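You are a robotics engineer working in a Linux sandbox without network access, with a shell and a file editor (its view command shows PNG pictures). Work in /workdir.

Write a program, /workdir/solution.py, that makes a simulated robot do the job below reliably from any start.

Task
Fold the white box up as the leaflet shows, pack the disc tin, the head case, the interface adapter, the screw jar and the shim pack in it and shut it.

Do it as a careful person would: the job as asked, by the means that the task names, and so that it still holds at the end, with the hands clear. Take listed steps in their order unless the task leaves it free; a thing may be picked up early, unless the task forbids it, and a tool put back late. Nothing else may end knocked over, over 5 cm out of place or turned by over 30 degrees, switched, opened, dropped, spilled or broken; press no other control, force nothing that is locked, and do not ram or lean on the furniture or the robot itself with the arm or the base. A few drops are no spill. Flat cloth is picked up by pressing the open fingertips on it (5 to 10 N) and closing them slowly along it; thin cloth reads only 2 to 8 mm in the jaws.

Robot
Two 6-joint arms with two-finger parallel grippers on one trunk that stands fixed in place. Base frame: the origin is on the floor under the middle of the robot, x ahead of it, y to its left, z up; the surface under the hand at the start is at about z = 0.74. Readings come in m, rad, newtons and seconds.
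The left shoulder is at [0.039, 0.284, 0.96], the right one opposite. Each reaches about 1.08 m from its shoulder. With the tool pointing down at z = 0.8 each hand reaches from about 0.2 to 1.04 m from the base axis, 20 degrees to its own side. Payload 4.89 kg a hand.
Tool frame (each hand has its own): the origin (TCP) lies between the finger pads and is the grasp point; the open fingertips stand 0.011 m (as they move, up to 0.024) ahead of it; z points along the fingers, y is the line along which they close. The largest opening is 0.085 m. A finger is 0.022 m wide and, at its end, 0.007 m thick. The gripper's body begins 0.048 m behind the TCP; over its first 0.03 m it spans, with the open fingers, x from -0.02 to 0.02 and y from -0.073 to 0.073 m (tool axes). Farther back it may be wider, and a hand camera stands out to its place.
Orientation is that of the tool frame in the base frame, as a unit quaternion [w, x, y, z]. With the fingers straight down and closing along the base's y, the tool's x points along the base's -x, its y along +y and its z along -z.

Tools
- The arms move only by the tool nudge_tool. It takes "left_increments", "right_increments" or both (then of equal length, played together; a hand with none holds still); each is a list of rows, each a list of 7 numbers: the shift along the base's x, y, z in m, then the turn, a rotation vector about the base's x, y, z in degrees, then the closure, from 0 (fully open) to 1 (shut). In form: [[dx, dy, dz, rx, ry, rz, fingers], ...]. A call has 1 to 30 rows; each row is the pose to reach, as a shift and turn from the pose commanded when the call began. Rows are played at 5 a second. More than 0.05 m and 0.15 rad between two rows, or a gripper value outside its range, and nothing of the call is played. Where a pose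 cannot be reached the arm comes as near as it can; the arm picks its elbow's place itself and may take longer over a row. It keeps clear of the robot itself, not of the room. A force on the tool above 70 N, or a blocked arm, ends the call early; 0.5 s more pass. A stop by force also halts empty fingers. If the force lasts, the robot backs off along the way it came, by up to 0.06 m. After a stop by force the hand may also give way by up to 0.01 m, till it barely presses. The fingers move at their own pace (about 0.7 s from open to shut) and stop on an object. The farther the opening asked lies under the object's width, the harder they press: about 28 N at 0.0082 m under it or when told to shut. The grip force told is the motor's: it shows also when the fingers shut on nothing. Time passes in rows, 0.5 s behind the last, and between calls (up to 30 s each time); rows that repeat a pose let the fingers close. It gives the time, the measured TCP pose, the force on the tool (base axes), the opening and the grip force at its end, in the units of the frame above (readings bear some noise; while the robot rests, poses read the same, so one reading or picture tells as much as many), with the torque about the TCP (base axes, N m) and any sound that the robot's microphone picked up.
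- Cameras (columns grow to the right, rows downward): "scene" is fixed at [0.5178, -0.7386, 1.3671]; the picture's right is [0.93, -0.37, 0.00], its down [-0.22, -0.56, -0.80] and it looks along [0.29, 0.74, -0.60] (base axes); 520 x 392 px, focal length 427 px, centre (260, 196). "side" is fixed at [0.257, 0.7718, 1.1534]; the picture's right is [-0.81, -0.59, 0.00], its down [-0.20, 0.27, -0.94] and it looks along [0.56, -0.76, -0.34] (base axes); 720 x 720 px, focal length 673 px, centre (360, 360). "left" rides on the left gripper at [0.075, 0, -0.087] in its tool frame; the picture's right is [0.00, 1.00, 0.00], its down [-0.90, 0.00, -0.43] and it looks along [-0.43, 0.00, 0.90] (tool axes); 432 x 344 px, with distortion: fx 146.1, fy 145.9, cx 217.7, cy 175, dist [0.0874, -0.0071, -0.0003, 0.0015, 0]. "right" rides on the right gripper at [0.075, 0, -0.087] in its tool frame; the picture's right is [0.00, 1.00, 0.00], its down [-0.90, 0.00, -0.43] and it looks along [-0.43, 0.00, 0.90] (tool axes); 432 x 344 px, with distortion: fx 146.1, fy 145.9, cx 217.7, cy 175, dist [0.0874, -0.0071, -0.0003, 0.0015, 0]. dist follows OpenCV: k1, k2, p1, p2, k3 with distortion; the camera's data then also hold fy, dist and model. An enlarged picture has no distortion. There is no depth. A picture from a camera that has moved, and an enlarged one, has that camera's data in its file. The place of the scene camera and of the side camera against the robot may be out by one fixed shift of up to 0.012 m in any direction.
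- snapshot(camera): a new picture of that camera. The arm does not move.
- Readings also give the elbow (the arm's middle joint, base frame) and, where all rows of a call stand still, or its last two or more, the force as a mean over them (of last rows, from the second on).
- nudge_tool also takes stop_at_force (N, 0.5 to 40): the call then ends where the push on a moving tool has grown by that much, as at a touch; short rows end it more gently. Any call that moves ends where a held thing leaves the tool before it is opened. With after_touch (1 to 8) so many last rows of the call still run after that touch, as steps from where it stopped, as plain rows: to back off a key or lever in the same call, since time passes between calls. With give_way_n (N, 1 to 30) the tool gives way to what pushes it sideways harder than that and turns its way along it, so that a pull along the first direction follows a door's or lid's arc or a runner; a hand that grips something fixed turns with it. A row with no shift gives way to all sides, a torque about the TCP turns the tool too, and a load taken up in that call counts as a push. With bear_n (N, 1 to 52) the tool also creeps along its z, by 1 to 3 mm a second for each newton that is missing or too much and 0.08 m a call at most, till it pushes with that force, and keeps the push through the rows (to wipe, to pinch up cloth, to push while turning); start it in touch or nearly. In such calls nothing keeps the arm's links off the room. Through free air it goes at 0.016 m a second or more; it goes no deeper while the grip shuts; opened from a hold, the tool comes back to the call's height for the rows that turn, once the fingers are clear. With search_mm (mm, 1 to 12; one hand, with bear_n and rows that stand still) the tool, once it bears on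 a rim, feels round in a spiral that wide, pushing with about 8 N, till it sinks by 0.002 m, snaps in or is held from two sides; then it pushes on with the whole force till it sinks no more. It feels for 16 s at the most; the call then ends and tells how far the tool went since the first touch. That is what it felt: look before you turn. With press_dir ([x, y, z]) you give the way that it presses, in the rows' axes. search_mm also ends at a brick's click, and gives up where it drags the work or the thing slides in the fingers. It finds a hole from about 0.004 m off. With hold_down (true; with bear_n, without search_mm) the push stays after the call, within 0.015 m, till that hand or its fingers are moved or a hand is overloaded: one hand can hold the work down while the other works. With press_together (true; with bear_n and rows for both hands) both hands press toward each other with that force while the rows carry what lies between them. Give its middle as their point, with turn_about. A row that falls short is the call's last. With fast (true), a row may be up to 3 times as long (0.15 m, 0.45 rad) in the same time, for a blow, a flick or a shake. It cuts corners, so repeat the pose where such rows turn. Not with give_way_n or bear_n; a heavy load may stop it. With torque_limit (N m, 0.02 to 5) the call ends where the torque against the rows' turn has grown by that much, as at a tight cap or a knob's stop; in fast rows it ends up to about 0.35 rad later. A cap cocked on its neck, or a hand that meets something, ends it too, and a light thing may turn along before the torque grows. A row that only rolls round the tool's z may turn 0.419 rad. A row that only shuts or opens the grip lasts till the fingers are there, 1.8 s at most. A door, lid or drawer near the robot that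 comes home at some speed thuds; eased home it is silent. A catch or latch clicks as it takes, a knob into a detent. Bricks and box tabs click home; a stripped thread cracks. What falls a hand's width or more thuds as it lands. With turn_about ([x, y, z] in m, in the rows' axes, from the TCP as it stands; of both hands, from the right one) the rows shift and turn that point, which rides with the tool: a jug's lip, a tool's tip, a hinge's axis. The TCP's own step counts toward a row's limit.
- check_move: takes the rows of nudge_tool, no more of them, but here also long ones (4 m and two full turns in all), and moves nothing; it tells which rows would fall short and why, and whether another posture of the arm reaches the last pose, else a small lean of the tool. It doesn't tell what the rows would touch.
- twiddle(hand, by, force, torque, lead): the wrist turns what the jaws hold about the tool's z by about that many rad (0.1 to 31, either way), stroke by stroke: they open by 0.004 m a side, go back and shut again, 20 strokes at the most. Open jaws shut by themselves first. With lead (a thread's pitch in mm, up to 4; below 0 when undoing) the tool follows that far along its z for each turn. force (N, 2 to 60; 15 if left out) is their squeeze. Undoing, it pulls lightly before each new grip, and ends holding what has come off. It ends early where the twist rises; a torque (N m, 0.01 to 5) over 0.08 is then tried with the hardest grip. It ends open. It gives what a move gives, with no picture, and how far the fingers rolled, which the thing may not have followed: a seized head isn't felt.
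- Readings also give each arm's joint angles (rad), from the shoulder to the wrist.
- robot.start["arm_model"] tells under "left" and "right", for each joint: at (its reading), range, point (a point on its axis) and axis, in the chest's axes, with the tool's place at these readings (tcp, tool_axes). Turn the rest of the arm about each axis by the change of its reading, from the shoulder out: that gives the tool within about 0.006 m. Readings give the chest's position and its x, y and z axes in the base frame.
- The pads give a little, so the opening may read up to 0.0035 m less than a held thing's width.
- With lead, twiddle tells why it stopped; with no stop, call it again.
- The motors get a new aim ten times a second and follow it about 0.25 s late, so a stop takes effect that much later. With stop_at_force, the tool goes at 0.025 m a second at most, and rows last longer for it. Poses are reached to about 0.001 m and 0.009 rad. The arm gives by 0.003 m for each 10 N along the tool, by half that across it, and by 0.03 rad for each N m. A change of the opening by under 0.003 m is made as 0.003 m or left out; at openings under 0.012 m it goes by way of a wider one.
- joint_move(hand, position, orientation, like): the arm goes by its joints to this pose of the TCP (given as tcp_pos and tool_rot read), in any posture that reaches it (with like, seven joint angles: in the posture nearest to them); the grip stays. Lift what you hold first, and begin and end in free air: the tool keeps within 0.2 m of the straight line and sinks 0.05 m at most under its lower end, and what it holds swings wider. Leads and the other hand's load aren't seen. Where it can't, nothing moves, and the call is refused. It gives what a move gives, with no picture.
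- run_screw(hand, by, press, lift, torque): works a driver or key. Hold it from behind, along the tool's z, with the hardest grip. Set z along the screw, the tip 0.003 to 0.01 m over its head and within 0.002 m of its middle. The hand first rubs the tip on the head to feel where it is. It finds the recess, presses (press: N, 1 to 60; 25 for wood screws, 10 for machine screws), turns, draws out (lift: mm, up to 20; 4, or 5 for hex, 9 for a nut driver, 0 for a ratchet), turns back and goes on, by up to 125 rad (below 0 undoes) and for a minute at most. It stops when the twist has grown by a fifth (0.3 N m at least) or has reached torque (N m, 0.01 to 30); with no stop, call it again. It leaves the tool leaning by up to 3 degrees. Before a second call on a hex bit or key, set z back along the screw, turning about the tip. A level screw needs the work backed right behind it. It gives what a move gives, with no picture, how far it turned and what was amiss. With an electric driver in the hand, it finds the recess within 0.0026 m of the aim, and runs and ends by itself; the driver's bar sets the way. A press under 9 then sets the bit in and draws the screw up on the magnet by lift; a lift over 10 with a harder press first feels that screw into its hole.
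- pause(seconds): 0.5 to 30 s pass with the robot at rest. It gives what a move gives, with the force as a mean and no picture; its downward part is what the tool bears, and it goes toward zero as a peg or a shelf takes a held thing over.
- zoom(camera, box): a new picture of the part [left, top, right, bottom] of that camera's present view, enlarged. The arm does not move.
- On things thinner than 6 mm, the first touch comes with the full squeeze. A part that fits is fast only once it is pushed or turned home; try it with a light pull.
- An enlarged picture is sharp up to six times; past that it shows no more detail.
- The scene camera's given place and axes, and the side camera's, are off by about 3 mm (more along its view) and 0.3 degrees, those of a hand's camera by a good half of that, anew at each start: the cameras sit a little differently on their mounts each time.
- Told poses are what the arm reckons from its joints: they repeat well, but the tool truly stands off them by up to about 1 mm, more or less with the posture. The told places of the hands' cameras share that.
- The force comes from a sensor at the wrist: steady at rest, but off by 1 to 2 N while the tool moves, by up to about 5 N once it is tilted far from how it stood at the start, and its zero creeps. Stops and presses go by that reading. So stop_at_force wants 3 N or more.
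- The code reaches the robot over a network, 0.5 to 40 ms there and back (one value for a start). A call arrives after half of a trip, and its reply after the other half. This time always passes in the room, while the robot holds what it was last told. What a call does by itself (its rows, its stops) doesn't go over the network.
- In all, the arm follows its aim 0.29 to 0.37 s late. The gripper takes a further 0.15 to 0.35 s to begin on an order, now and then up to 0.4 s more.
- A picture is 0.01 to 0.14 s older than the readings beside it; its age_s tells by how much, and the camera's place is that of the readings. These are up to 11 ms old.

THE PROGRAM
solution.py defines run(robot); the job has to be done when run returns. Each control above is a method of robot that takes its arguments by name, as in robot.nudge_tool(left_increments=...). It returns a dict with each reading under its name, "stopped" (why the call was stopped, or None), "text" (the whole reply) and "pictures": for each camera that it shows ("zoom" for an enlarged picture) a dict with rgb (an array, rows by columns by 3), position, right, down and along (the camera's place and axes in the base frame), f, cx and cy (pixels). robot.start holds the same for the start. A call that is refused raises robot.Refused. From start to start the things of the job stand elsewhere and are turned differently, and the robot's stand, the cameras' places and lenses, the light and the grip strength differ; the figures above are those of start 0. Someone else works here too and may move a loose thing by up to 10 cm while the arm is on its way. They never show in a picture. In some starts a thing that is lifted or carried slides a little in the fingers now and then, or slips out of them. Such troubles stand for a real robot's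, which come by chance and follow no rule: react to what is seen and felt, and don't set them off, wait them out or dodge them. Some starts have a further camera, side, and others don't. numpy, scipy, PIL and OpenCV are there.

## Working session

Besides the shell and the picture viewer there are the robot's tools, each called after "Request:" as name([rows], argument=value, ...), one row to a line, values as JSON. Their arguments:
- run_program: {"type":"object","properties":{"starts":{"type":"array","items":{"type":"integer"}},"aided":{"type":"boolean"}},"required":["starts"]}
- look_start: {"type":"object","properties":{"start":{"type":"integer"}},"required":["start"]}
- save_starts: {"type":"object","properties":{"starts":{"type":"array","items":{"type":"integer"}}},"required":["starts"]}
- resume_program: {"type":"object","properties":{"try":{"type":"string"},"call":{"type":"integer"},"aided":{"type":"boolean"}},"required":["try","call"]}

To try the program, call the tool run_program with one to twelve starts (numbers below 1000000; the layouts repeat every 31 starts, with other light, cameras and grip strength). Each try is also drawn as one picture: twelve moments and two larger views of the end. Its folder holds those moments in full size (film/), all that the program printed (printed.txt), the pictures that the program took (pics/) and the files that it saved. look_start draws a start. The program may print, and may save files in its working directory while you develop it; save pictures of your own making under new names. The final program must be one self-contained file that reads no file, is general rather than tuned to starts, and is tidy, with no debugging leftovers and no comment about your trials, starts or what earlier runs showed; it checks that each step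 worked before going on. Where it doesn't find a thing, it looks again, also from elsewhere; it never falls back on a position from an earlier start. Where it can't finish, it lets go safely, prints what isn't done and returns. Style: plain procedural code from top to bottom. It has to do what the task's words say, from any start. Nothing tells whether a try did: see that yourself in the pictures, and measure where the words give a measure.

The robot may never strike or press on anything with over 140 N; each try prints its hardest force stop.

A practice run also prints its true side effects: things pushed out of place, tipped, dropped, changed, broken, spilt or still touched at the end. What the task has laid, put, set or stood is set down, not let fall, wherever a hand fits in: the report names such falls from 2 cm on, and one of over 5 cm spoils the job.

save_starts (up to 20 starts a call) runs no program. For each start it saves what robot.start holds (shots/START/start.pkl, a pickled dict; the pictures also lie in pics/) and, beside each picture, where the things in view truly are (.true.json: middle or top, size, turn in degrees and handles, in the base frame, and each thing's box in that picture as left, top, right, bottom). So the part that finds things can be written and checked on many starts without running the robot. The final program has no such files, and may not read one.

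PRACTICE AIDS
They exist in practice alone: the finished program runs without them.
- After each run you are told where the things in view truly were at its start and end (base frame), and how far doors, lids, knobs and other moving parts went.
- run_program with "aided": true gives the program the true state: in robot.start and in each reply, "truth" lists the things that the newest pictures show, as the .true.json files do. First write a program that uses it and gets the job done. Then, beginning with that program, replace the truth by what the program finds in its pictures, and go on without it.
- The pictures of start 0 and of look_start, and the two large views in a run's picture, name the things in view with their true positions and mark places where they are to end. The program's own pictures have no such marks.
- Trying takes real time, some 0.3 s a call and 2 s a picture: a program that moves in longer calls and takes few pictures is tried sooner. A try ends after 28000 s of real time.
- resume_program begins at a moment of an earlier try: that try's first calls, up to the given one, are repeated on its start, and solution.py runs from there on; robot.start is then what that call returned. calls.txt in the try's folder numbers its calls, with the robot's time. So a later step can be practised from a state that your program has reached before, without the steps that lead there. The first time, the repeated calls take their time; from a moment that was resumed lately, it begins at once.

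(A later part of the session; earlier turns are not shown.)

```bash
cd /workdir; cut -c1-230 runs/042_start7/log.txt | tail -42; echo ======; grep -n -A40 "wing rest" runs/042_start0/log.txt | tail -24 | cut -c1-230; echo =====;  tail -22 runs/042_start30/log.txt | cut -c1-230
```

```text
   found shim pack [ 743.4 -317.3   69.4] [0.744, -0.317, 0.748] -111.0
   found interface adapter [1091.5 -284.1  139.4] [1.087, -0.282, 0.748] 140.0
   found disc tin [684.5 391.5   0. ] [0.685, 0.392, 0.748] -38.0
   found head case [778.3 381.5 111.8] [0.779, 0.381, 0.749] -67.0
survey [638.5  -0.2   0.1] [639.  -1.   0.] [  0.  580.7]
[114] calibrated [638.9   0.3   0.1] [-1.1  1.1 -0.2 -0.3 -0.3 -0.1] [-0.  -0.3 -0.6  0.   0.1 -0.1] 0.30 [639  -1   0] t0 
[117] seesaw F[-105    2   15] F[1 1 1] w0.0 g22 [635  -1   0] t19 
[122] held F[ 11 -37  28] F[-4  2 22] w0.0 g17 [635   0   1] t0 RiSi 33
[124] side B[81 46 37] F[ 4 -2  2] w0.0 g22 [635   0   1] t0 RiBaEa -4,RiFrEa -4,RiSi 136
[130] relocated [635.5   0.1   1. ] 102 [635   0   1] t0 RiSi 80
   brown? (94, 45, 48) [0.1, 0.12, 0.13]
[133] side B[-81  41  38] F[-8  0  1] w0.0 g21 [636   0   1] t0 LeBaEa -6,LeFrEa -6,LeSi 137,RiSi 80
[139] relocated [635.6   0.2   0.9] 103 [636   0   1] t0 LeSi 81,RiSi 80
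   brown? (-94, 45, 48) [0.15, 0.18, 0.25]
[142] ear B[-65  37  38] F[0 0 0] w0.0 g22 [636   0   1] t0 LeBaEa 164,LeSi 77,RiSi 80
[146] ear B[66 37 38] F[-1 -1  0] w0.0 g22 [636   0   1] t0 LeBaEa 96?,LeSi 77,RiBaEa 164,RiSi 76
[152] relocated [636.    0.4   0.9] 102 [636   0   1] t0 LeBaEa 96,LeSi 77,RiBaEa 96,RiSi 76
   brown? (-52, 73, 46) [0.15, 0.16, 0.2]
   brown? (52, 73, 46) [0.15, 0.17, 0.21]
[156] held B[20 46 28] F[-7  1 24] w0.0 g17 [636   0   1] t0 LeBaEa 96,LeSi 77,RiBaEa 93,RiSi 76
[162] relocated [636.3   0.8   0.8] 67 [636   0   1] t0 LeBaEa 96,LeSi 77,RiBaEa 93,RiSi 76
[165] ear F[ 55 -45  40] F[-1 -1  0] w0.0 g22 [637   0   1] t0 LeBaEa 96,LeSi 77,RiBaEa 93,RiFrEa 147,RiSi 78
[169] ear F[-54 -46  40] F[1 0 1] w0.0 g22 [637   0   1] t0 LeBaEa 96,LeFrEa 148,LeSi 79,RiBaEa 93,RiFrEa 83,RiSi 78
[175] relocated [637.4   0.9   0.7] 67 [637   0   1] t0 LeBaEa 96,LeFrEa 84,LeSi 78,RiBaEa 93,RiFrEa 83,RiSi 78
   brown? (52, -73, 46) [0.07, 0.09, 0.11]
   brown? (-52, -73, 46) [0.08, 0.1, 0.12]
[176] fork F[ -85 -165   11] F[-1  3  3] w26.8 g0 [637   0   1] t0 
[178] gripped F[-88 -80  91] F[-2 -1  6] w3.2 g22 [638   0   1] t0 FrWa 88
[180] creased F[-88 -91  32] F[-2 -2  7] w2.9 g22 [638   0   1] t0 FrWa 9,InWa 13,WaTo 127
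[182] let go F[-141 -100   62] F[-1  1  3] w30.1 g0 [638   0   1] t0 FrWa 29,InWa 5,WaTo 85
[184] nested F[  0 -83  65] F[-1 -2  3] w40.9 g1 [638   0   1] t0 FrWa 90,InWa 5,WaTo 59
[185] close 90 F[  0 -73  65] F[-2 -4 15] w35.6 g4 [638   0   1] t0 FrWa 92,InWa 14,WaTo 71
[186] close 118 F[  1 -66  63] F[-5 -5 32] w36.4 g18 [638   0   1] t0 FrWa 91,InWa 18,WaTo 84
[187] close 129 F[  0 -62  41] F[ 0 12 14] w55.6 g12 [638   0   1] t0 FrWa 83,InWa 29,WaTo 86
[188] close 140 F[  0 -67  38] F[ 2 -3  5] w42.5 g8 [638   0   1] t0 FrWa 86,InWa 15,WaTo 93
[189] low F[  0 -63  29] F[ 0 -9 10] w46.4 g5 B[21 45 28] F[-1  0 24] w0.0 g17 [638   0   1] t0 FrWa 91,InWa 15,WaTo 96
[195] pinched F[  0 -76  33] F[0 1 4] w44.8 g2 [638  -9   1] t0 FrWa 87,InWa 15,WaTo 97
[204] held B[20 46 28] F[-8  1 26] w0.0 g17 [638 -10   1] t0 FrWa 87,InWa 15,WaTo 97
  # 205 ['stopped in row 4 (right hand): the held thing left the tool; the commanded pose is now the measured one']
[210] pinch end F[  0 -83  36] F[0 2 6] w44.8 g2 [639 -10   1] t1 FrWa 84,InWa 15,WaTo 93
FAILED the inner wall did not roll over
[213] end [638 -11   1] t0 FrWa 50,InWa 11,WaTo 74
======
83:[278] wing rest B[-99  48 234] F[ 1  1 -1] w21.3 g0 [648  -3  -1] t0 BaWa 51?,Li 50?,LiFl 117,RiLiWi 71
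84-[280] wing grip B[113  85 159] F[ 0 -1  0] w2.7 g23 [648  -3  -1] t0 BaWa 51?,Li 50?,LiFl 117?,RiLiWi 71?
85-[282] wing B[ 88  56 154] F[12  1  2] w8.4 g0 [645  -3   0] t0 BaWa 51?,LeLiWi 70,Li 50?,LiFl 118,RiLiWi 71?
86:[283] wing rest B[101  49 233] F[2 0 0] w21.3 g0 [645  -3   0] t0 BaWa 51?,LeLiWi 70,Li 50?,LiFl 118,RiLiWi 71?
87-   found screw jar [687.9 393.3 180. ] [0.687, -0.393, 0.75] -117.0
88-[293] gripped screw jar B[ 34 398  31] F[1 1 1] w31.6 g27 [645  -3   0] t0 BaWa 52,LeLiWi 38,Li 50,LiFl 97,RiLiWi 39
89-  # 295 ['right hand out of reach, approached as far as the arm can: row 22 (row 22: joint 3 at its end (1 is at the shoulder); short by 0.01 m and 0.0 rad)']
90-  # 297 ["stopped in row 2 (right hand): the force on the tool changed by as much as was asked; the commanded pose now lies on the row's line, as far along as the tool got"]
91-  # 298 ["stopped in row 3 (right hand): the force on the tool changed by as much as was asked; the commanded pose now lies on the row's line, as far along as the tool got"]
92-[298] lowered 37.1 B[105  68  68] F[ 1 -1  2] w31.6 g28 [642  17   1] t0 BaWa 51,LeLiWi 38,Li 50,LiFl 97,RiLiWi 39?
93-[306] relocated [639.   15.5   1.7] 92 [637  16   2] t0 BaWa 51?,LeLiWi 38,Li 49,LiFl 97,RiLiWi 39?
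94-   in box screw jar None [0.752, -0.07, 0.75] 153.0
95-   found screw jar [752.4  70.   45. ] [0.752, -0.07, 0.75] 153.0
96-FAILED the screw jar cannot be reached
97-[327] end [637  16   2] t0 BaWa 51,LeLiWi 38,Li 49,LiFl 97,RiLiWi 39
=====
[251] flap down F[  0 -90  77] F[2 0 0] w0.0 g18 B[  0 -34 106] F[ 0 -1  1] w0.0 g18 [644  -5   0] t0 BaWa 91?,Li 74,LiFl 105
[254] lid down B[  0 -37  88] F[1 1 4] w0.0 g18 [644  -5   0] t0 BaWa 91?,Li 84,LiFl 98,RiLiWi -7
   brown? (-30, 150, 0) [-0.03, -0.02, -0.01]
[265] relocated [647.2  -6.5   0.3] 94 [644  -5   0] t0 BaWa 51?,Li 50,LiFl 98
[269] held F[  1 -20  29] F[-4  0 25] w0.0 g18 [644  -5   0] t0 BaWa 51?,Li 50?,LiFl 98?
[271] wing grip B[-113   87  159] F[0 1 1] w2.9 g22 [645  -5   0] t0 BaWa 51?,Li 50?,LiFl 98?
[273] wing B[-89  55 153] F[-13   3   3] w8.6 g0 [648  -4  -1] t0 BaWa 51?,Li 50?,LiFl 120,RiLiWi 71
[274] wing rest B[-100   49  234] F[-1  1  0] w21.2 g0 [648  -4  -1] t0 BaWa 51?,Li 50?,LiFl 120,RiLiWi 71
[276] wing grip B[113  85 160] F[1 1 1] w2.9 g23 [648  -4  -1] t0 BaWa 51?,Li 50?,LiFl 120?,RiLiWi 71?
[278] wing B[ 88  57 154] F[11  2  1] w8.3 g0 [645  -4   0] t0 BaWa 51?,LeLiWi 70,Li 50?,LiFl 118,RiLiWi 71?
[279] wing rest B[100  47 232] F[-1  1  0] w21.2 g0 [645  -4   0] t0 BaWa 51?,LeLiWi 70,Li 50?,LiFl 118,RiLiWi 71?
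   found screw jar [763.2 405.1 180. ] [0.764, -0.405, 0.75] 140.0
[289] gripped screw jar B[110 411  31] F[ 1  0 -1] w31.7 g28 [645  -4   0] t0 BaWa 52,LeLiWi 38,Li 50,LiFl 99,RiLiWi 39
  # 291 ['right hand out of reach, approached as far as the arm can: row 22 (row 22: joint 3 at its end (1 is at the shoulder); short by 0.01 m and 0.0 rad)']
  # 293 ["stopped in row 2 (right hand): the force on the tool changed by as much as was asked; the commanded pose now lies on the row's line, as far along as the tool got"]
  # 294 ["stopped in row 3 (right hand): the force on the tool changed by as much as was asked; the commanded pose now lies on the row's line, as far along as the tool got"]
[294] lowered 37.3 B[104  68  68] F[-1  1  2] w31.7 g27 [642  15   1] t0 BaWa 51,LeLiWi 38,Li 50,LiFl 98,RiLiWi 39?
[302] relocated [639.3  13.5   1.5] 88 [637  15   2] t0 BaWa 51?,LeLiWi 38,Li 49,LiFl 98,RiLiWi 39?
   in box screw jar None [0.752, -0.071, 0.75] 47.0
   found screw jar [754.6  71.1  90. ] [0.752, -0.071, 0.75] 47.0
FAILED the screw jar cannot be reached
[323] end [637  15   2] t0 BaWa 51,LeLiWi 38,Li 49,LiFl 98,RiLiWi 39
```

```bash
cd /workdir && sed -n 286,298p runs/042_start30/calls.txt | cut -c1-600; ls runs/042_start30; for s in 1 14 2 0 30 7; do echo == $s; grep -E "fork|gripped F|creased|let go|nested|close |low F|pinch" runs/042_start$s/log.txt | grep -v wings | cut -c1-150; done
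```

```text
286 496.1 s zoom
287 497.6 s nudge_tool
288 499.8 s nudge_tool
289 502.2 s nudge_tool
290 503.7 s nudge_tool
291 508.8 s nudge_tool
292 510.8 s nudge_tool
293 511.9 s nudge_tool
294 513.0 s nudge_tool
295 515.0 s nudge_tool
296 516.1 s nudge_tool
297 519.8 s nudge_tool
298 523.0 s nudge_tool
calls.txt
film
film.png
log.txt
pics
pics.pkl
printed.txt
solution.py
states.pkl
== 1
[189] fork F[ -86 -164   11] F[2 0 0] w26.6 g0 [636   1   1] t0 
[191] gripped F[-88 -80  90] F[ 2 -3  1] w3.0 g19 [636   1   1] t0 FrWa 87
[193] creased F[-88 -90  32] F[ 2 -2  3] w3.0 g19 [636   1   1] t0 FrWa 8,InWa 22,WaTo 118
[195] let go F[-142 -101   63] F[ 1 -1  0] w30.0 g0 [636   1   1] t0 FrWa 29,InWa 11,WaTo 78
[197] nested F[  1 -83  65] F[ 3 -7  4] w40.7 g1 [636   1   1] t0 FrWa 88,InWa 10,WaTo 56
[199] close 90 F[  1 -73  61] F[ 3 -3  6] w34.4 g1 [636   1   1] t0 FrWa 91,InWa 14,WaTo 80
[200] close 118 F[  0 -68  54] F[ 1 -3  6] w30.7 g2 [636   2   1] t0 FrWa 90,InWa 24,WaTo 98
[201] close 129 F[  0 -64  49] F[ 0 -1  5] w33.7 g6 [636   2   1] t0 FrWa 90,InWa 30,WaTo 98
[203] close 140 F[ -1 -62  43] F[-1 -2  2] w32.6 g2 [636   2   1] t0 FrWa 90,InWa 42,WaTo 98
[204] low F[  2 -61  30] F[ 0 -1  4] w32.6 g4 B[21 46 29] F[-3  0 26] w0.0 g14 [636   2   1] t0 FrWa 90,InWa 51,WaTo 99
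[210] pinched F[ -1 -75  32] F[0 0 1] w21.8 g19 [634  -7   1] t1 FrWa 89,InWa 79,WaTo 85
[215] pinch end F[  0 -76  32] F[1 0 0] w9.2 g19 [634  -1   1] t0 FrWa 90,InWa 109,WaTo 71
== 14
[201] fork F[ -85 -165   12] F[ 0 -1  0] w26.9 g0 [638   1   1] t0 
[203] gripped F[-88 -80  91] F[-1 -3  3] w3.2 g16 [638   1   1] t0 FrWa 88
[205] creased F[-88 -90  31] F[-1 -2  4] w2.8 g16 [638   1   1] t0 FrWa 8,InWa 10,WaTo 130
[207] let go F[-141 -101   63] F[ 2 -1  0] w30.1 g0 [638   0   1] t0 FrWa 28,InWa 3,WaTo 87
[209] nested F[  0 -83  65] F[ 0 -5  3] w41.3 g0 [638   1   1] t0 FrWa 89,WaTo 61
[211] close 90 F[  0 -73  62] F[-1 -5  6] w33.9 g1 [638   1   1] t0 FrWa 91,InWa 6,WaTo 86
[212] close 118 F[  0 -67  62] F[-2 -5 24] w34.3 g8 [639   1   1] t0 FrWa 91,InWa 17,WaTo 88
[214] close 129 F[  0 -67  48] F[ 1 -4 -4] w30.4 g5 [639   1   1] t0 FrWa 90,InWa 38,WaTo 98
[215] close 140 F[  0 -64  47] F[ -3 -10   4] w30.8 g6 [639   1   1] t0 FrWa 90,InWa 39,WaTo 98
[216] low F[  1 -61  29] F[ 1 -4  6] w35.7 g4 B[23 46 28] F[-2  2 24] w0.0 g11 [639   1   1] t0 FrWa 90,InWa 47,WaTo 98
[222] pinched F[  0 -75  32] F[0 0 0] w20.3 g18 [638  -7   1] t2 FrWa 89,InWa 84,WaTo 82
[225] pinch end F[  0 -76  33] F[0 0 0] w9.1 g21 [638  -1   1] t0 FrWa 90,InWa 108,WaTo 72
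== 2
[188] fork F[ -85 -165   11] F[-2  2  1] w26.9 g0 [639   1   1] t0 
[190] gripped F[-88 -80  91] F[-1  0  4] w3.2 g28 [640   1   1] t0 FrWa 86
[192] creased F[-88 -89  32] F[-3  1  5] w2.7 g28 [640   1   1] t0 FrWa 8,InWa 10,WaTo 130
[194] let go F[-142 -101   63] F[-1  2  2] w30.0 g0 [640   1   1] t0 FrWa 27,InWa 3,WaTo 86
[196] nested F[  0 -84  65] F[-2 -3  3] w40.7 g1 [640   1   1] t0 FrWa 87,WaTo 61
[198] close 90 F[  0 -73  60] F[-1 -3  4] w34.9 g1 [640   1   1] t0 FrWa 90,InWa 4,WaTo 89
[199] close 118 F[  0 -68  58] F[-4 -4 12] w31.5 g3 [640   1   1] t0 FrWa 91,InWa 20,WaTo 96
[200] close 129 F[  1 -66  49] F[ 0 -4 10] w30.9 g3 [640   1   1] t0 FrWa 91,InWa 32,WaTo 99
[201] close 140 F[  0 -63  43] F[ 1 -5 10] w31.5 g5 [640   1   1] t0 FrWa 91,InWa 42,WaTo 99
[202] low F[ -1 -61  26] F[-1  0  5] w34.4 g4 B[21 46 29] F[-3  1 25] w0.0 g23 [640   1   1] t0 FrWa 90,InWa 48,WaTo 99
[208] pinched F[  0 -75  32] F[0 1 2] w15.1 g21 [641  -4   1] t2 FrWa 89,InWa 101,WaTo 72
[210] pinch end F[  0 -75  32] F[0 0 0] w9.2 g33 [641  -1   1] t0 FrWa 90,InWa 108,WaTo 72
== 0
[194] fork F[ -86 -165   11] F[0 2 0] w26.7 g0 [642   3   0] t0 
[196] gripped F[-87 -80  92] F[0 0 4] w3.2 g23 [642   3   0] t0 FrWa 87
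[198] creased F[-87 -89  31] F[3 7 3] w3.2 g23 [642   3   0] t0 FrWa 6,InWa 10,WaTo 130
[200] let go F[-143 -102   64] F[0 3 1] w30.0 g0 [642   2   0] t0 FrWa 27,WaTo 85
[202] nested F[  1 -83  64] F[ 0 -3  1] w40.5 g0 [642   3   0] t0 FrWa 87,WaTo 63
[204] close 90 F[  0 -73  60] F[-1 -1  2] w34.8 g0 [642   3   0] t0 FrWa 89,InWa 4,WaTo 92
[206] close 118 F[  1 -68  57] F[ 0 -2  7] w30.5 g2 [642   3   0] t0 FrWa 89,InWa 20,WaTo 98
[207] close 129 F[  0 -66  50] F[ 1 -2  8] w30.8 g3 [642   3   0] t0 FrWa 89,InWa 33,WaTo 98
[208] close 140 F[  0 -63  43] F[ 1 -2  6] w31.3 g3 [642   3   0] t0 FrWa 90,InWa 44,WaTo 98
[209] low F[  0 -60  26] F[1 3 2] w34.3 g1 B[16 44 28] F[-2  1 25] w0.0 g18 [642   3   0] t0 FrWa 90,InWa 49,WaTo 98
[215] pinched F[  0 -76  33] F[0 0 0] w16.7 g21 [642  -5   1] t2 FrWa 89,InWa 96,WaTo 74
[218] pinch end F[  0 -76  33] F[0 0 0] w9.2 g21 [642  -1   0] t0 FrWa 90,InWa 109,WaTo 71
== 30
[193] fork F[ -86 -165   11] F[2 1 0] w26.6 g0 [640   0   1] t0 
[195] gripped F[-88 -80  91] F[ 2 -2  3] w2.9 g23 [640   0   1] t0 FrWa 86,WaTo 2
[197] creased F[-87 -89  30] F[2 1 4] w2.9 g23 [640   0   1] t0 FrWa 7,InWa 10,WaTo 131
[199] let go F[-143 -101   63] F[1 0 0] w29.9 g0 [641   0   1] t0 FrWa 28,WaTo 86
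[201] nested F[  0 -83  64] F[ 0 -3  2] w40.3 g1 [641   0   1] t0 FrWa 87,WaTo 62
[203] close 90 F[  0 -74  59] F[-1 -1  3] w34.9 g1 [641   0   1] t0 FrWa 87,InWa 4,WaTo 96
[204] close 118 F[  0 -67  57] F[ 0 -2  8] w31.3 g2 [641   0   1] t0 FrWa 89,InWa 21,WaTo 98
[205] close 129 F[  1 -66  49] F[ 1 -2  8] w31.3 g4 [641   0   1] t0 FrWa 89,InWa 34,WaTo 98
[206] close 140 F[  0 -62  43] F[ 1 -2  7] w31.3 g3 [641   0   1] t0 FrWa 90,InWa 44,WaTo 98
[207] low F[ -1 -60  26] F[0 3 3] w34.9 g2 B[19 46 29] F[-3 -1 25] w0.0 g18 [641   0   1] t0 FrWa 90,InWa 48,WaTo 98
[213] pinched F[  0 -75  32] F[0 0 0] w18.0 g18 [642  -7   1] t2 FrWa 89,InWa 93,WaTo 76
[214] pinch end F[  0 -75  32] F[0 0 0] w9.4 g26 [642  -3   1] t0 FrWa 90,InWa 108,WaTo 72
== 7
[176] fork F[ -85 -165   11] F[-1  3  3] w26.8 g0 [637   0   1] t0 
[178] gripped F[-88 -80  91] F[-2 -1  6] w3.2 g22 [638   0   1] t0 FrWa 88
[180] creased F[-88 -91  32] F[-2 -2  7] w2.9 g22 [638   0   1] t0 FrWa 9,InWa 13,WaTo 127
[182] let go F[-141 -100   62] F[-1  1  3] w30.1 g0 [638   0   1] t0 FrWa 29,InWa 5,WaTo 85
[184] nested F[  0 -83  65] F[-1 -2  3] w40.9 g1 [638   0   1] t0 FrWa 90,InWa 5,WaTo 59
[185] close 90 F[  0 -73  65] F[-2 -4 15] w35.6 g4 [638   0   1] t0 FrWa 92,InWa 14,WaTo 71
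[186] close 118 F[  1 -66  63] F[-5 -5 32] w36.4 g18 [638   0   1] t0 FrWa 91,InWa 18,WaTo 84
[187] close 129 F[  0 -62  41] F[ 0 12 14] w55.6 g12 [638   0   1] t0 FrWa 83,InWa 29,WaTo 86
[188] close 140 F[  0 -67  38] F[ 2 -3  5] w42.5 g8 [638   0   1] t0 FrWa 86,InWa 15,WaTo 93
[189] low F[  0 -63  29] F[ 0 -9 10] w46.4 g5 B[21 45 28] F[-1  0 24] w0.0 g17 [638   0   1] t0 FrWa 91,InWa 15,WaTo 96
[195] pinched F[  0 -76  33] F[0 1 4] w44.8 g2 [638  -9   1] t0 FrWa 87,InWa 15,WaTo 97
[210] pinch end F[  0 -83  36] F[0 2 6] w44.8 g2 [639 -10   1] t1 FrWa 84,InWa 15,WaTo 93
```

View /workdir/runs/042_start30/film.png

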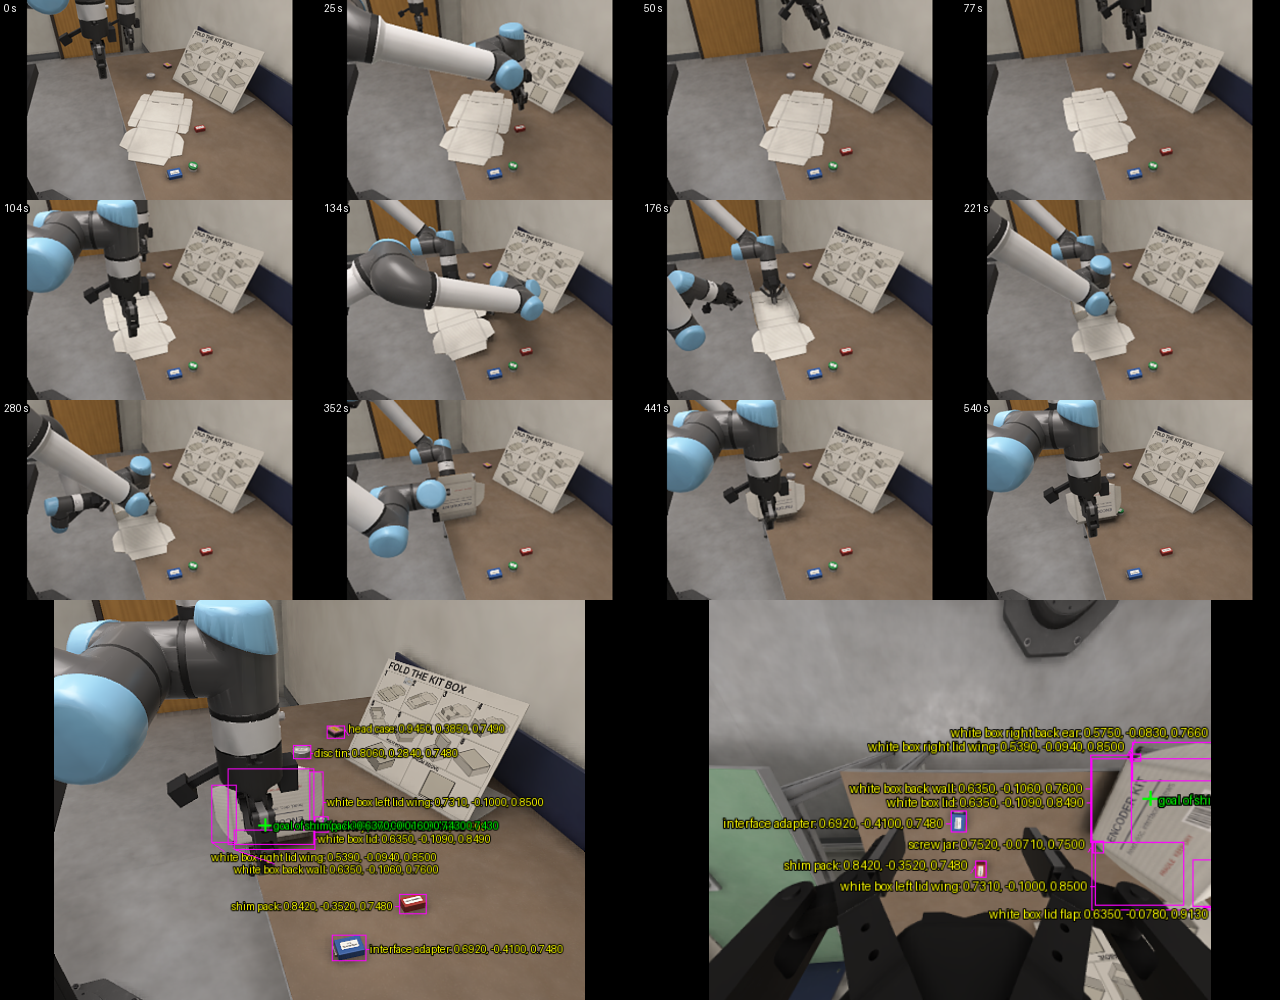

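```bash
cd /workdir && cat rep.py res.py; cat src/x_dry.py; grep -n "def \|reach" dry.py | head -60; for s in 1 14 2; do echo == $s; grep -E "flap|lid|wing|push|press|borne|slid|reloc|in box|lowered|#" runs/042_start$s/log.txt | tail -75 | cut -c1-190; break; done
```

```text
def rep(p,a,b):
    p='/workdir/src/'+p; s=open(p).read(); assert s.count(a)==1,(p,a,s.count(a)); open(p,'w').write(s.replace(a,b))
def between(p,a,b,new):
    p='/workdir/src/'+p; s=open(p).read(); i=s.index(a); j=s.index(b,i) if b else len(s); open(p,'w').write(s[:i]+new+s[j:])
"""res.py RUN CALL body.py : dev build that restores the state of a run at a call and runs body() from src/body.py"""
import sys,pickle,base64,zlib,os,subprocess,numpy as np
run,call=sys.argv[1],int(sys.argv[2]); d='/workdir/runs/'+run
if os.path.exists(d+'/states.pkl'): st=pickle.load(open(d+'/states.pkl','rb'))[call]
else:
    e=[e for e in pickle.load(open(d+'/pics.pkl','rb')) if e['n']<=call][-1]; st=dict(mirror=e['state'][0],box=e['state'][1])
open('/workdir/src/_res.py','w').write('''
import base64,zlib
def run(robot):
    S.robot, S.reply, S.mirror, S.clicks = robot, robot.start, np.ones(3), 0
    S.width = {name: 1000*robot.start[name+'_opening'] for name in ('left', 'right')}
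    S.mount = {name: np.zeros(6) for name in S.width}; S.bench_colour = {name: np.zeros(2) for name in S.width}; S.parts={}; S.tag='res'
    vars(S).update(pickle.loads(zlib.decompress(base64.b64decode(%r))))
    set_box(*S.box); S.robot=Spy(robot)
    try: body()
    except Failed as e: log('FAILED',e)
    finally: dump()
    show('end')
'''%base64.b64encode(zlib.compress(pickle.dumps(st))))
subprocess.run(['/workdir/mk.sh','_res.py',*sys.argv[3:]])

# ---- dry-run stubs
W={}
def _w():
    if not W:
        for t in S.robot.start['truth']:
            if t['name'] in [p.name for p in PARTS]+['white box']: W[t['name']]=np.array([1000*t['centre'][0],1000*t['centre'][1],t['yaw']])
        if abs(W['white box'][2])>90:
            S.mirror=np.array([1,-1,1.])
            for k,v in W.items(): W[k]=np.array([v[0],-v[1],(180-v[2]+180)%360-180])
    return W
def look(hand,spots,radius): wait(0.5); return [None]*len(spots)
def map_bench(views):
    _w(); S.edge=np.array([0,580.5]); set_box(*W['white box'])
    S.bench=(MAP[...,0]>580)&(MAP[...,0]<1160)&(abs(MAP[...,1])<600)&~((MAP[...,0]>1010)&(abs(MAP[...,1]-40)<110))
    return True
def fit_box(*a,**k): S.fit=[np.zeros(3)]; return True
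def find_on_bench(thing,views): return _w()[thing.name].copy()
def find_in_box(thing,views): return np.r_[spot(*thing.place,0)[:2],90 if thing.tilt==25 else 0]
def shows_brown(*a): return True
_c=[0]
def force(hand):
    _c[0]+=1; return np.array([0,hand*(_c[0]%14)*3,25.])
_op=opening
def opening(hand):
    import sys; f=sys._getframe(1)
    if f.f_code.co_name=='holds': return f.f_locals['grasp'].width
    if f.f_code.co_name=='pinch_front_wall': return 18
    if f.f_code.co_name in('crease_flap','crease_front_wall','crease_wing'): return 3
    return _op(hand)
_cb=carry_blank
def carry_blank(): _cb(); W['white box']=S.box.copy()
_sa=set_aside
def set_aside(thing): print('  aside',thing.name,S.parts[thing.name]); _sa(thing); W[thing.name]=S.parts[thing.name].copy()
_lt=lock_tabs
def lock_tabs():
    S.clicks=1; _lt()
_nudge=play
def play(paths,*a,**k):
    import sys; f=sys._getframe(1); S.robot.r.where=f.f_code.co_name+':%d<'%f.f_lineno+f.f_back.f_code.co_name
    return _nudge(paths,*a,**k)
1:"""dry run of solution.py: no physics; reports reach, joint range, clearances. usage: dry.py [x y yaw] """
5:def qR(q): return Rot.from_quat([q[1],q[2],q[3],q[0]]).as_matrix()
6:def Rq(R): q=Rot.from_matrix(R).as_quat(); return [q[3],q[0],q[1],q[2]]
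8:def arm(h,p,R):
23:def boxpts(x0,x1,y0,y1,z0,z1,st=6):
30:def gripper(op):
43:def segd(P,a,b):
47:    def __init__(s,start,edge=0.579):
51:    def reply(s):
57:    def check(s,worst):
63:            def w(k,v): worst[k]=min(worst.get(k,9e9),v)
64:            w(h[0]+' reach',(1-st)*817); w(h[0]+' q5',np.degrees(min(q[4],np.pi-q[4]))-15)
76:    def nudge_tool(s,left_increments=None,right_increments=None,**kw):
90:    def snapshot(s,camera):
92:    def zoom(s,camera,box):
94:    def pause(s,seconds): s.n+=1; s.t+=seconds; return s.reply()
95:def load():
== 1
  # 30 ["stopped in row 6 (right hand): the force on the tool changed by as much as was asked; the commanded pose now lies on the row's line, as far along as the tool got"]
[30] lowered 0.3 F[  13 -280   31] F[0 0 1] w24.1 g24 [762 -59  -4] t0 
  # 43 ["stopped in row 6 (left hand): the force on the tool changed by as much as was asked; the commanded pose now lies on the row's line, as far along as the tool got"]
[43] lowered 1.0 B[-34 447  29] F[ 0 -1  1] w48.1 g24 [762 -59  -4] t0 
  # 71 ["stopped in row 9 (right hand): the force on the tool changed by as much as was asked; the commanded pose now lies on the row's line, as far along as the tool got"]
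  # 72 ["stopped in row 9 (left hand): the force on the tool changed by as much as was asked; the commanded pose now lies on the row's line, as far along as the tool got"]
[143] relocated [634.3   1.2   1.2] 101 [635   2   1] t0 RiSi 81
[152] relocated [634.8   1.2   1. ] 103 [635   1   1] t0 LeSi 80,RiSi 81
[165] relocated [635.1   1.2   1. ] 101 [635   1   1] t0 LeBaEa 97,LeSi 76,RiBaEa 96,RiSi 76
[175] relocated [635.1   1.1   1. ] 67 [635   1   1] t0 LeBaEa 97,LeSi 76,RiBaEa 94,RiSi 76
[188] relocated [635.8   1.2   0.9] 67 [636   1   1] t0 LeBaEa 97,LeFrEa 83,LeSi 78,RiBaEa 94,RiFrEa 83,RiSi 78
  # 198 ['stopped in row 5 (right hand): the held thing left the tool; the commanded pose is now the measured one']
  # 202 ['stopped in row 3 (right hand): the held thing left the tool; the commanded pose is now the measured one']
  # 216 ['heard: click, click']
[221] relocated [633.8  -2.6   0.9] 104 [634  -2   1] t0 FrWa 90,InWa 98,WaTo 81
[234] flap grip B[  0 278 127] F[ 0 -3  3] w3.0 g19 [635  -2   1] t0 BaWa 78?
[235] flap up B[  0 254  47] F[0 4 2] w3.3 g19 [635  -2   1] t0 BaWa 78?,LiFl 108
[238] flap pressed B[  0 204  27] F[1 0 3] w64.4 g1 [635  -2   1] t0 BaWa 78?,LiFl 165
[243] flap rest [635  -2   1] t0 BaWa 78?,LiFl 165?
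[246] lid up B[  0  38 177] F[-1  0  3] w0.0 g14 [636  -2   1] t0 BaWa 78?,Li 28,LiFl 98
[250] flap above B[  0 -28 116] F[-1  0  2] w0.0 g14 [639  -6  -2] t0 BaWa 91?,Li 69,LiFl 98
[251] flap in F[  0 -89  77] F[ 4 -4  2] w0.0 g17 [639  -6  -2] t0 BaWa 91?,Li 69,LiFl 107
[252] flap down F[  0 -89  76] F[ 3 -4  1] w0.0 g18 B[  0 -34 105] F[0 1 4] w0.0 g14 [639  -5  -2] t0 BaWa 91?,Li 75,LiFl 113
[255] lid down B[  0 -38  88] F[-1  0  5] w0.0 g14 [639  -6  -2] t0 BaWa 91?,LeLiWi -7,Li 84,LiFl 98
[266] relocated [640.5  -5.9  -1.9] 93 [639  -5  -2] t0 BaWa 91?,Li 50,LiFl 98
[272] wing grip B[-113   85  159] F[1 1 1] w3.3 g19 [639  -5  -2] t0 BaWa 91?,Li 50?,LiFl 98?
[274] wing B[-89  55 153] F[-10   2   1] w8.5 g0 [642  -5  -3] t0 BaWa 91?,LeLiWi 72,Li 50?,LiFl 118
[275] wing rest B[-99  49 233] F[ 1 -1  0] w21.1 g0 [642  -5  -3] t0 BaWa 91?,LeLiWi 72,Li 50?,LiFl 118
[277] wing grip B[113  85 159] F[2 0 1] w3.0 g20 [642  -5  -3] t0 BaWa 91?,LeLiWi 72?,Li 50?,LiFl 118?
[279] wing B[ 88  56 155] F[11  2  2] w8.9 g0 [639  -5  -2] t1 BaWa 91?,LeLiWi 72?,Li 50?,LiFl 119,RiLiWi 70
[280] wing rest B[100  48 233] F[ 1  0 -1] w21.1 g0 [639  -5  -2] t0 BaWa 91?,LeLiWi 72?,Li 50?,LiFl 119,RiLiWi 70
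  # 293 ["stopped in row 6 (right hand): the force on the tool changed by as much as was asked; the commanded pose now lies on the row's line, as far along as the tool got"]
[293] lowered 4.0 F[-47  22  35] F[ 2 -1  2] w31.4 g24 [639  -5  -2] t0 BaWa 52,LeLiWi 39,Li 50,LiFl 98?,RiLiWi 70?
[300] relocated [640.9  -5.3  -2.1] 90 [639  -5  -2] t0 BaWa 52?,LeLiWi 39?,Li 50,LiFl 98,RiLiWi 38
   in box screw jar [594.   24.4 177.9] [0.594, 0.024, 0.753] 156.0
  # 311 ["stopped in row 5 (right hand): the force on the tool changed by as much as was asked; the commanded pose now lies on the row's line, as far along as the tool got"]
[311] lowered 3.6 F[ 0 20 35] F[ 3 -1  2] w24.1 g24 [639  -5  -2] t0 BaWa 52,LeLiWi 39?,Li 50,LiFl 98?,RiLiWi 38?
[318] relocated [641.   -5.1  -2.1] 93 [639  -5  -2] t0 BaWa 52?,LeLiWi 39?,Li 50,LiFl 98,RiLiWi 38
   in box shim pack [642.   23.3  87.9] [0.642, 0.022, 0.751] 88.0
  # 329 ["stopped in row 6 (right hand): the force on the tool changed by as much as was asked; the commanded pose now lies on the row's line, as far along as the tool got"]
[329] lowered 4.1 F[47 19 35] F[1 0 2] w31.8 g24 [640  -5  -2] t0 BaWa 52,LeLiWi 39?,Li 50,LiFl 98?,RiLiWi 38
[336] relocated [643.2  -5.5  -2. ] 93 [641  -5  -2] t0 BaWa 51?,LeLiWi 39?,Li 50,LiFl 98,RiLiWi 38
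   in box interface adapter [691.6  19.3  88. ] [0.691, 0.016, 0.751] -92.0
  # 349 ["stopped in row 6 (left hand): the force on the tool changed by as much as was asked; the commanded pose now lies on the row's line, as far along as the tool got"]
[349] lowered 3.1 B[-36 -29  31] F[0 0 2] w52.5 g23 [641  -5  -2] t0 BaWa 51,LeLiWi 39?,Li 50?,LiFl 98?,RiLiWi 38?
[357] relocated [643.2  -5.4  -2. ] 90 [641  -5  -2] t0 BaWa 51?,LeLiWi 39?,Li 50,LiFl 98,RiLiWi 38
   in box disc tin [605.9 -27.8   0. ] [0.607, -0.028, 0.751] -11.0
  # 370 ["stopped in row 6 (left hand): the force on the tool changed by as much as was asked; the commanded pose now lies on the row's line, as far along as the tool got"]
[370] lowered 3.4 B[ 38 -34  32] F[0 0 2] w48.1 g23 [641  -5  -2] t0 BaWa 51,LeLiWi 39?,Li 50?,LiFl 98?,RiLiWi 38?
[378] relocated [643.4  -5.6  -2. ] 90 [642  -5  -2] t0 BaWa 51?,LeLiWi 39?,Li 49,LiFl 98,RiLiWi 38
   in box head case [680.3 -36.9 178. ] [0.68, -0.037, 0.752] 178.0
[381] wings pinched F[-96  52 143] F[-3  0  2] w0.0 g14 B[ 97  60 144] F[4 0 1] w0.0 g14 [643  -4  -3] t0 BaWa 49,LeLiWi 91,Li 48,LiFl 98,RiLiWi 91
   wing force 6.768666041146708
[382] wings seated F[-98   0 116] F[-1  0  2] w0.0 g14 B[ 98  15 117] F[4 1 1] w0.0 g17 [643  -6  -2] t0 BaWa 49,LeLiWi 93,Li 58,LiFl 98,RiLiWi 92
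[383] wings left F[-120    0  185] F[1 0 1] w0.0 g15 B[121  14 187] F[1 0 1] w0.0 g18 [643  -6  -2] t0 BaWa 49?,LeLiWi 84,Li 58,LiFl 98,RiLiWi 84
[386] push B[ 0 95 98] F[-1 -1  1] w0.0 g17 [644  -6  -2] t0 BaWa 67,LeLiWi 84?,Li 58,LiFl 98?,RiLiWi 84?
[387] push B[ 0 91 98] F[0 1 2] w0.0 g14 [644  -6  -2] t0 BaWa 67,LeLiWi 84?,Li 58,LiFl 98?,RiLiWi 84?
[388] push B[ 0 89 99] F[0 5 4] w0.0 g14 [644  -7  -2] t0 BaWa 67,LeLiWi 84?,Li 59,LiFl 98?,RiLiWi 84?
[389] push B[ 1 80 98] F[1 5 5] w0.0 g14 [644  -8  -2] t0 BaWa 73,LeLiWi 84?,Li 58,LiFl 98?,RiLiWi 84?
[390] push B[ 0 72 97] F[2 3 4] w0.0 g14 [644  -8  -2] t0 BaWa 79,LeLiWi 84?,Li 58,LiFl 98?,RiLiWi 84?
[391] push B[ 0 66 95] F[-1  2  8] w0.0 g14 [644  -8  -2] t0 BaWa 82,LeLiWi 84?,Li 59,LiFl 98?,RiLiWi 84?
[392] push B[ 0 59 91] F[-1  1  8] w0.0 g14 [644  -8  -2] t0 BaWa 86,LeLiWi 84?,Li 64,LiFl 98,RiLiWi 84?
[393] push B[ 0 55 89] F[1 2 6] w0.0 g14 [644  -7  -2] t0 BaWa 88,LeLiWi 84?,Li 67,LiFl 98,RiLiWi 84?
[396] flap above B[  0 -31 117] F[1 0 3] w0.0 g14 [643  -7  -2] t0 BaWa 88?,LeLiWi 87,Li 70,LiFl 98,RiLiWi 87
[397] flap in F[  0 -89  78] F[ 3 -3  2] w0.0 g14 [643  -7  -2] t0 BaWa 88?,LeLiWi 87,Li 70,LiFl 102,RiLiWi 87
[398] flap down F[ -1 -89  78] F[ 3 -4  2] w0.0 g18 B[  0 -35 108] F[-1  0  4] w0.0 g14 [643  -7  -2] t0 BaWa 88?,LeLiWi 87,Li 75,LiFl 105,RiLiWi 87
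[400] pressed B[  0 -40  76] F[-1  1  6] w0.0 g14 [644  -7  -2] t0 BaWa 88?,LeLiWi 88,Li 90,LiFl 97,RiLiWi 88
[401] borne B[  1 -40  73] F[-1  0  5] w0.0 g14 [644  -7  -2] t0 BaWa 88?,LeLiWi 88,Li 91,LiFl 97,RiLiWi 88
[408] relocated [642.8  -8.2  -1.7] 176 [644  -7  -2] t0 BaWa 91,LeLiWi 88?,Li 91,LiFl 97,RiLiWi 88
[410] slid B[-47   0  23] F[-2 -1  1] w85.1 g0 [699 -10  -2] t0 BaWa 91,FrWa 89,InWa 90,LeBaEa 97,LeFrEa 90,LeLiWi 88,LeSi 90,Li 91,LiFl 97,RiBaEa 96?,RiFrEa 90?,RiLiWi 88?,RiSi 90?,WaTo 90
[416] relocated [697.9 -10.5  -1.7] 177 [699 -10  -2] t0 BaWa 91,FrWa 89?,InWa 90,LeBaEa 97?,LeFrEa 90?,LeLiWi 88?,LeSi 90?,Li 91,LiFl 97,RiBaEa 96,RiFrEa 90,RiLiWi 88,RiSi 90,WaTo 90
```

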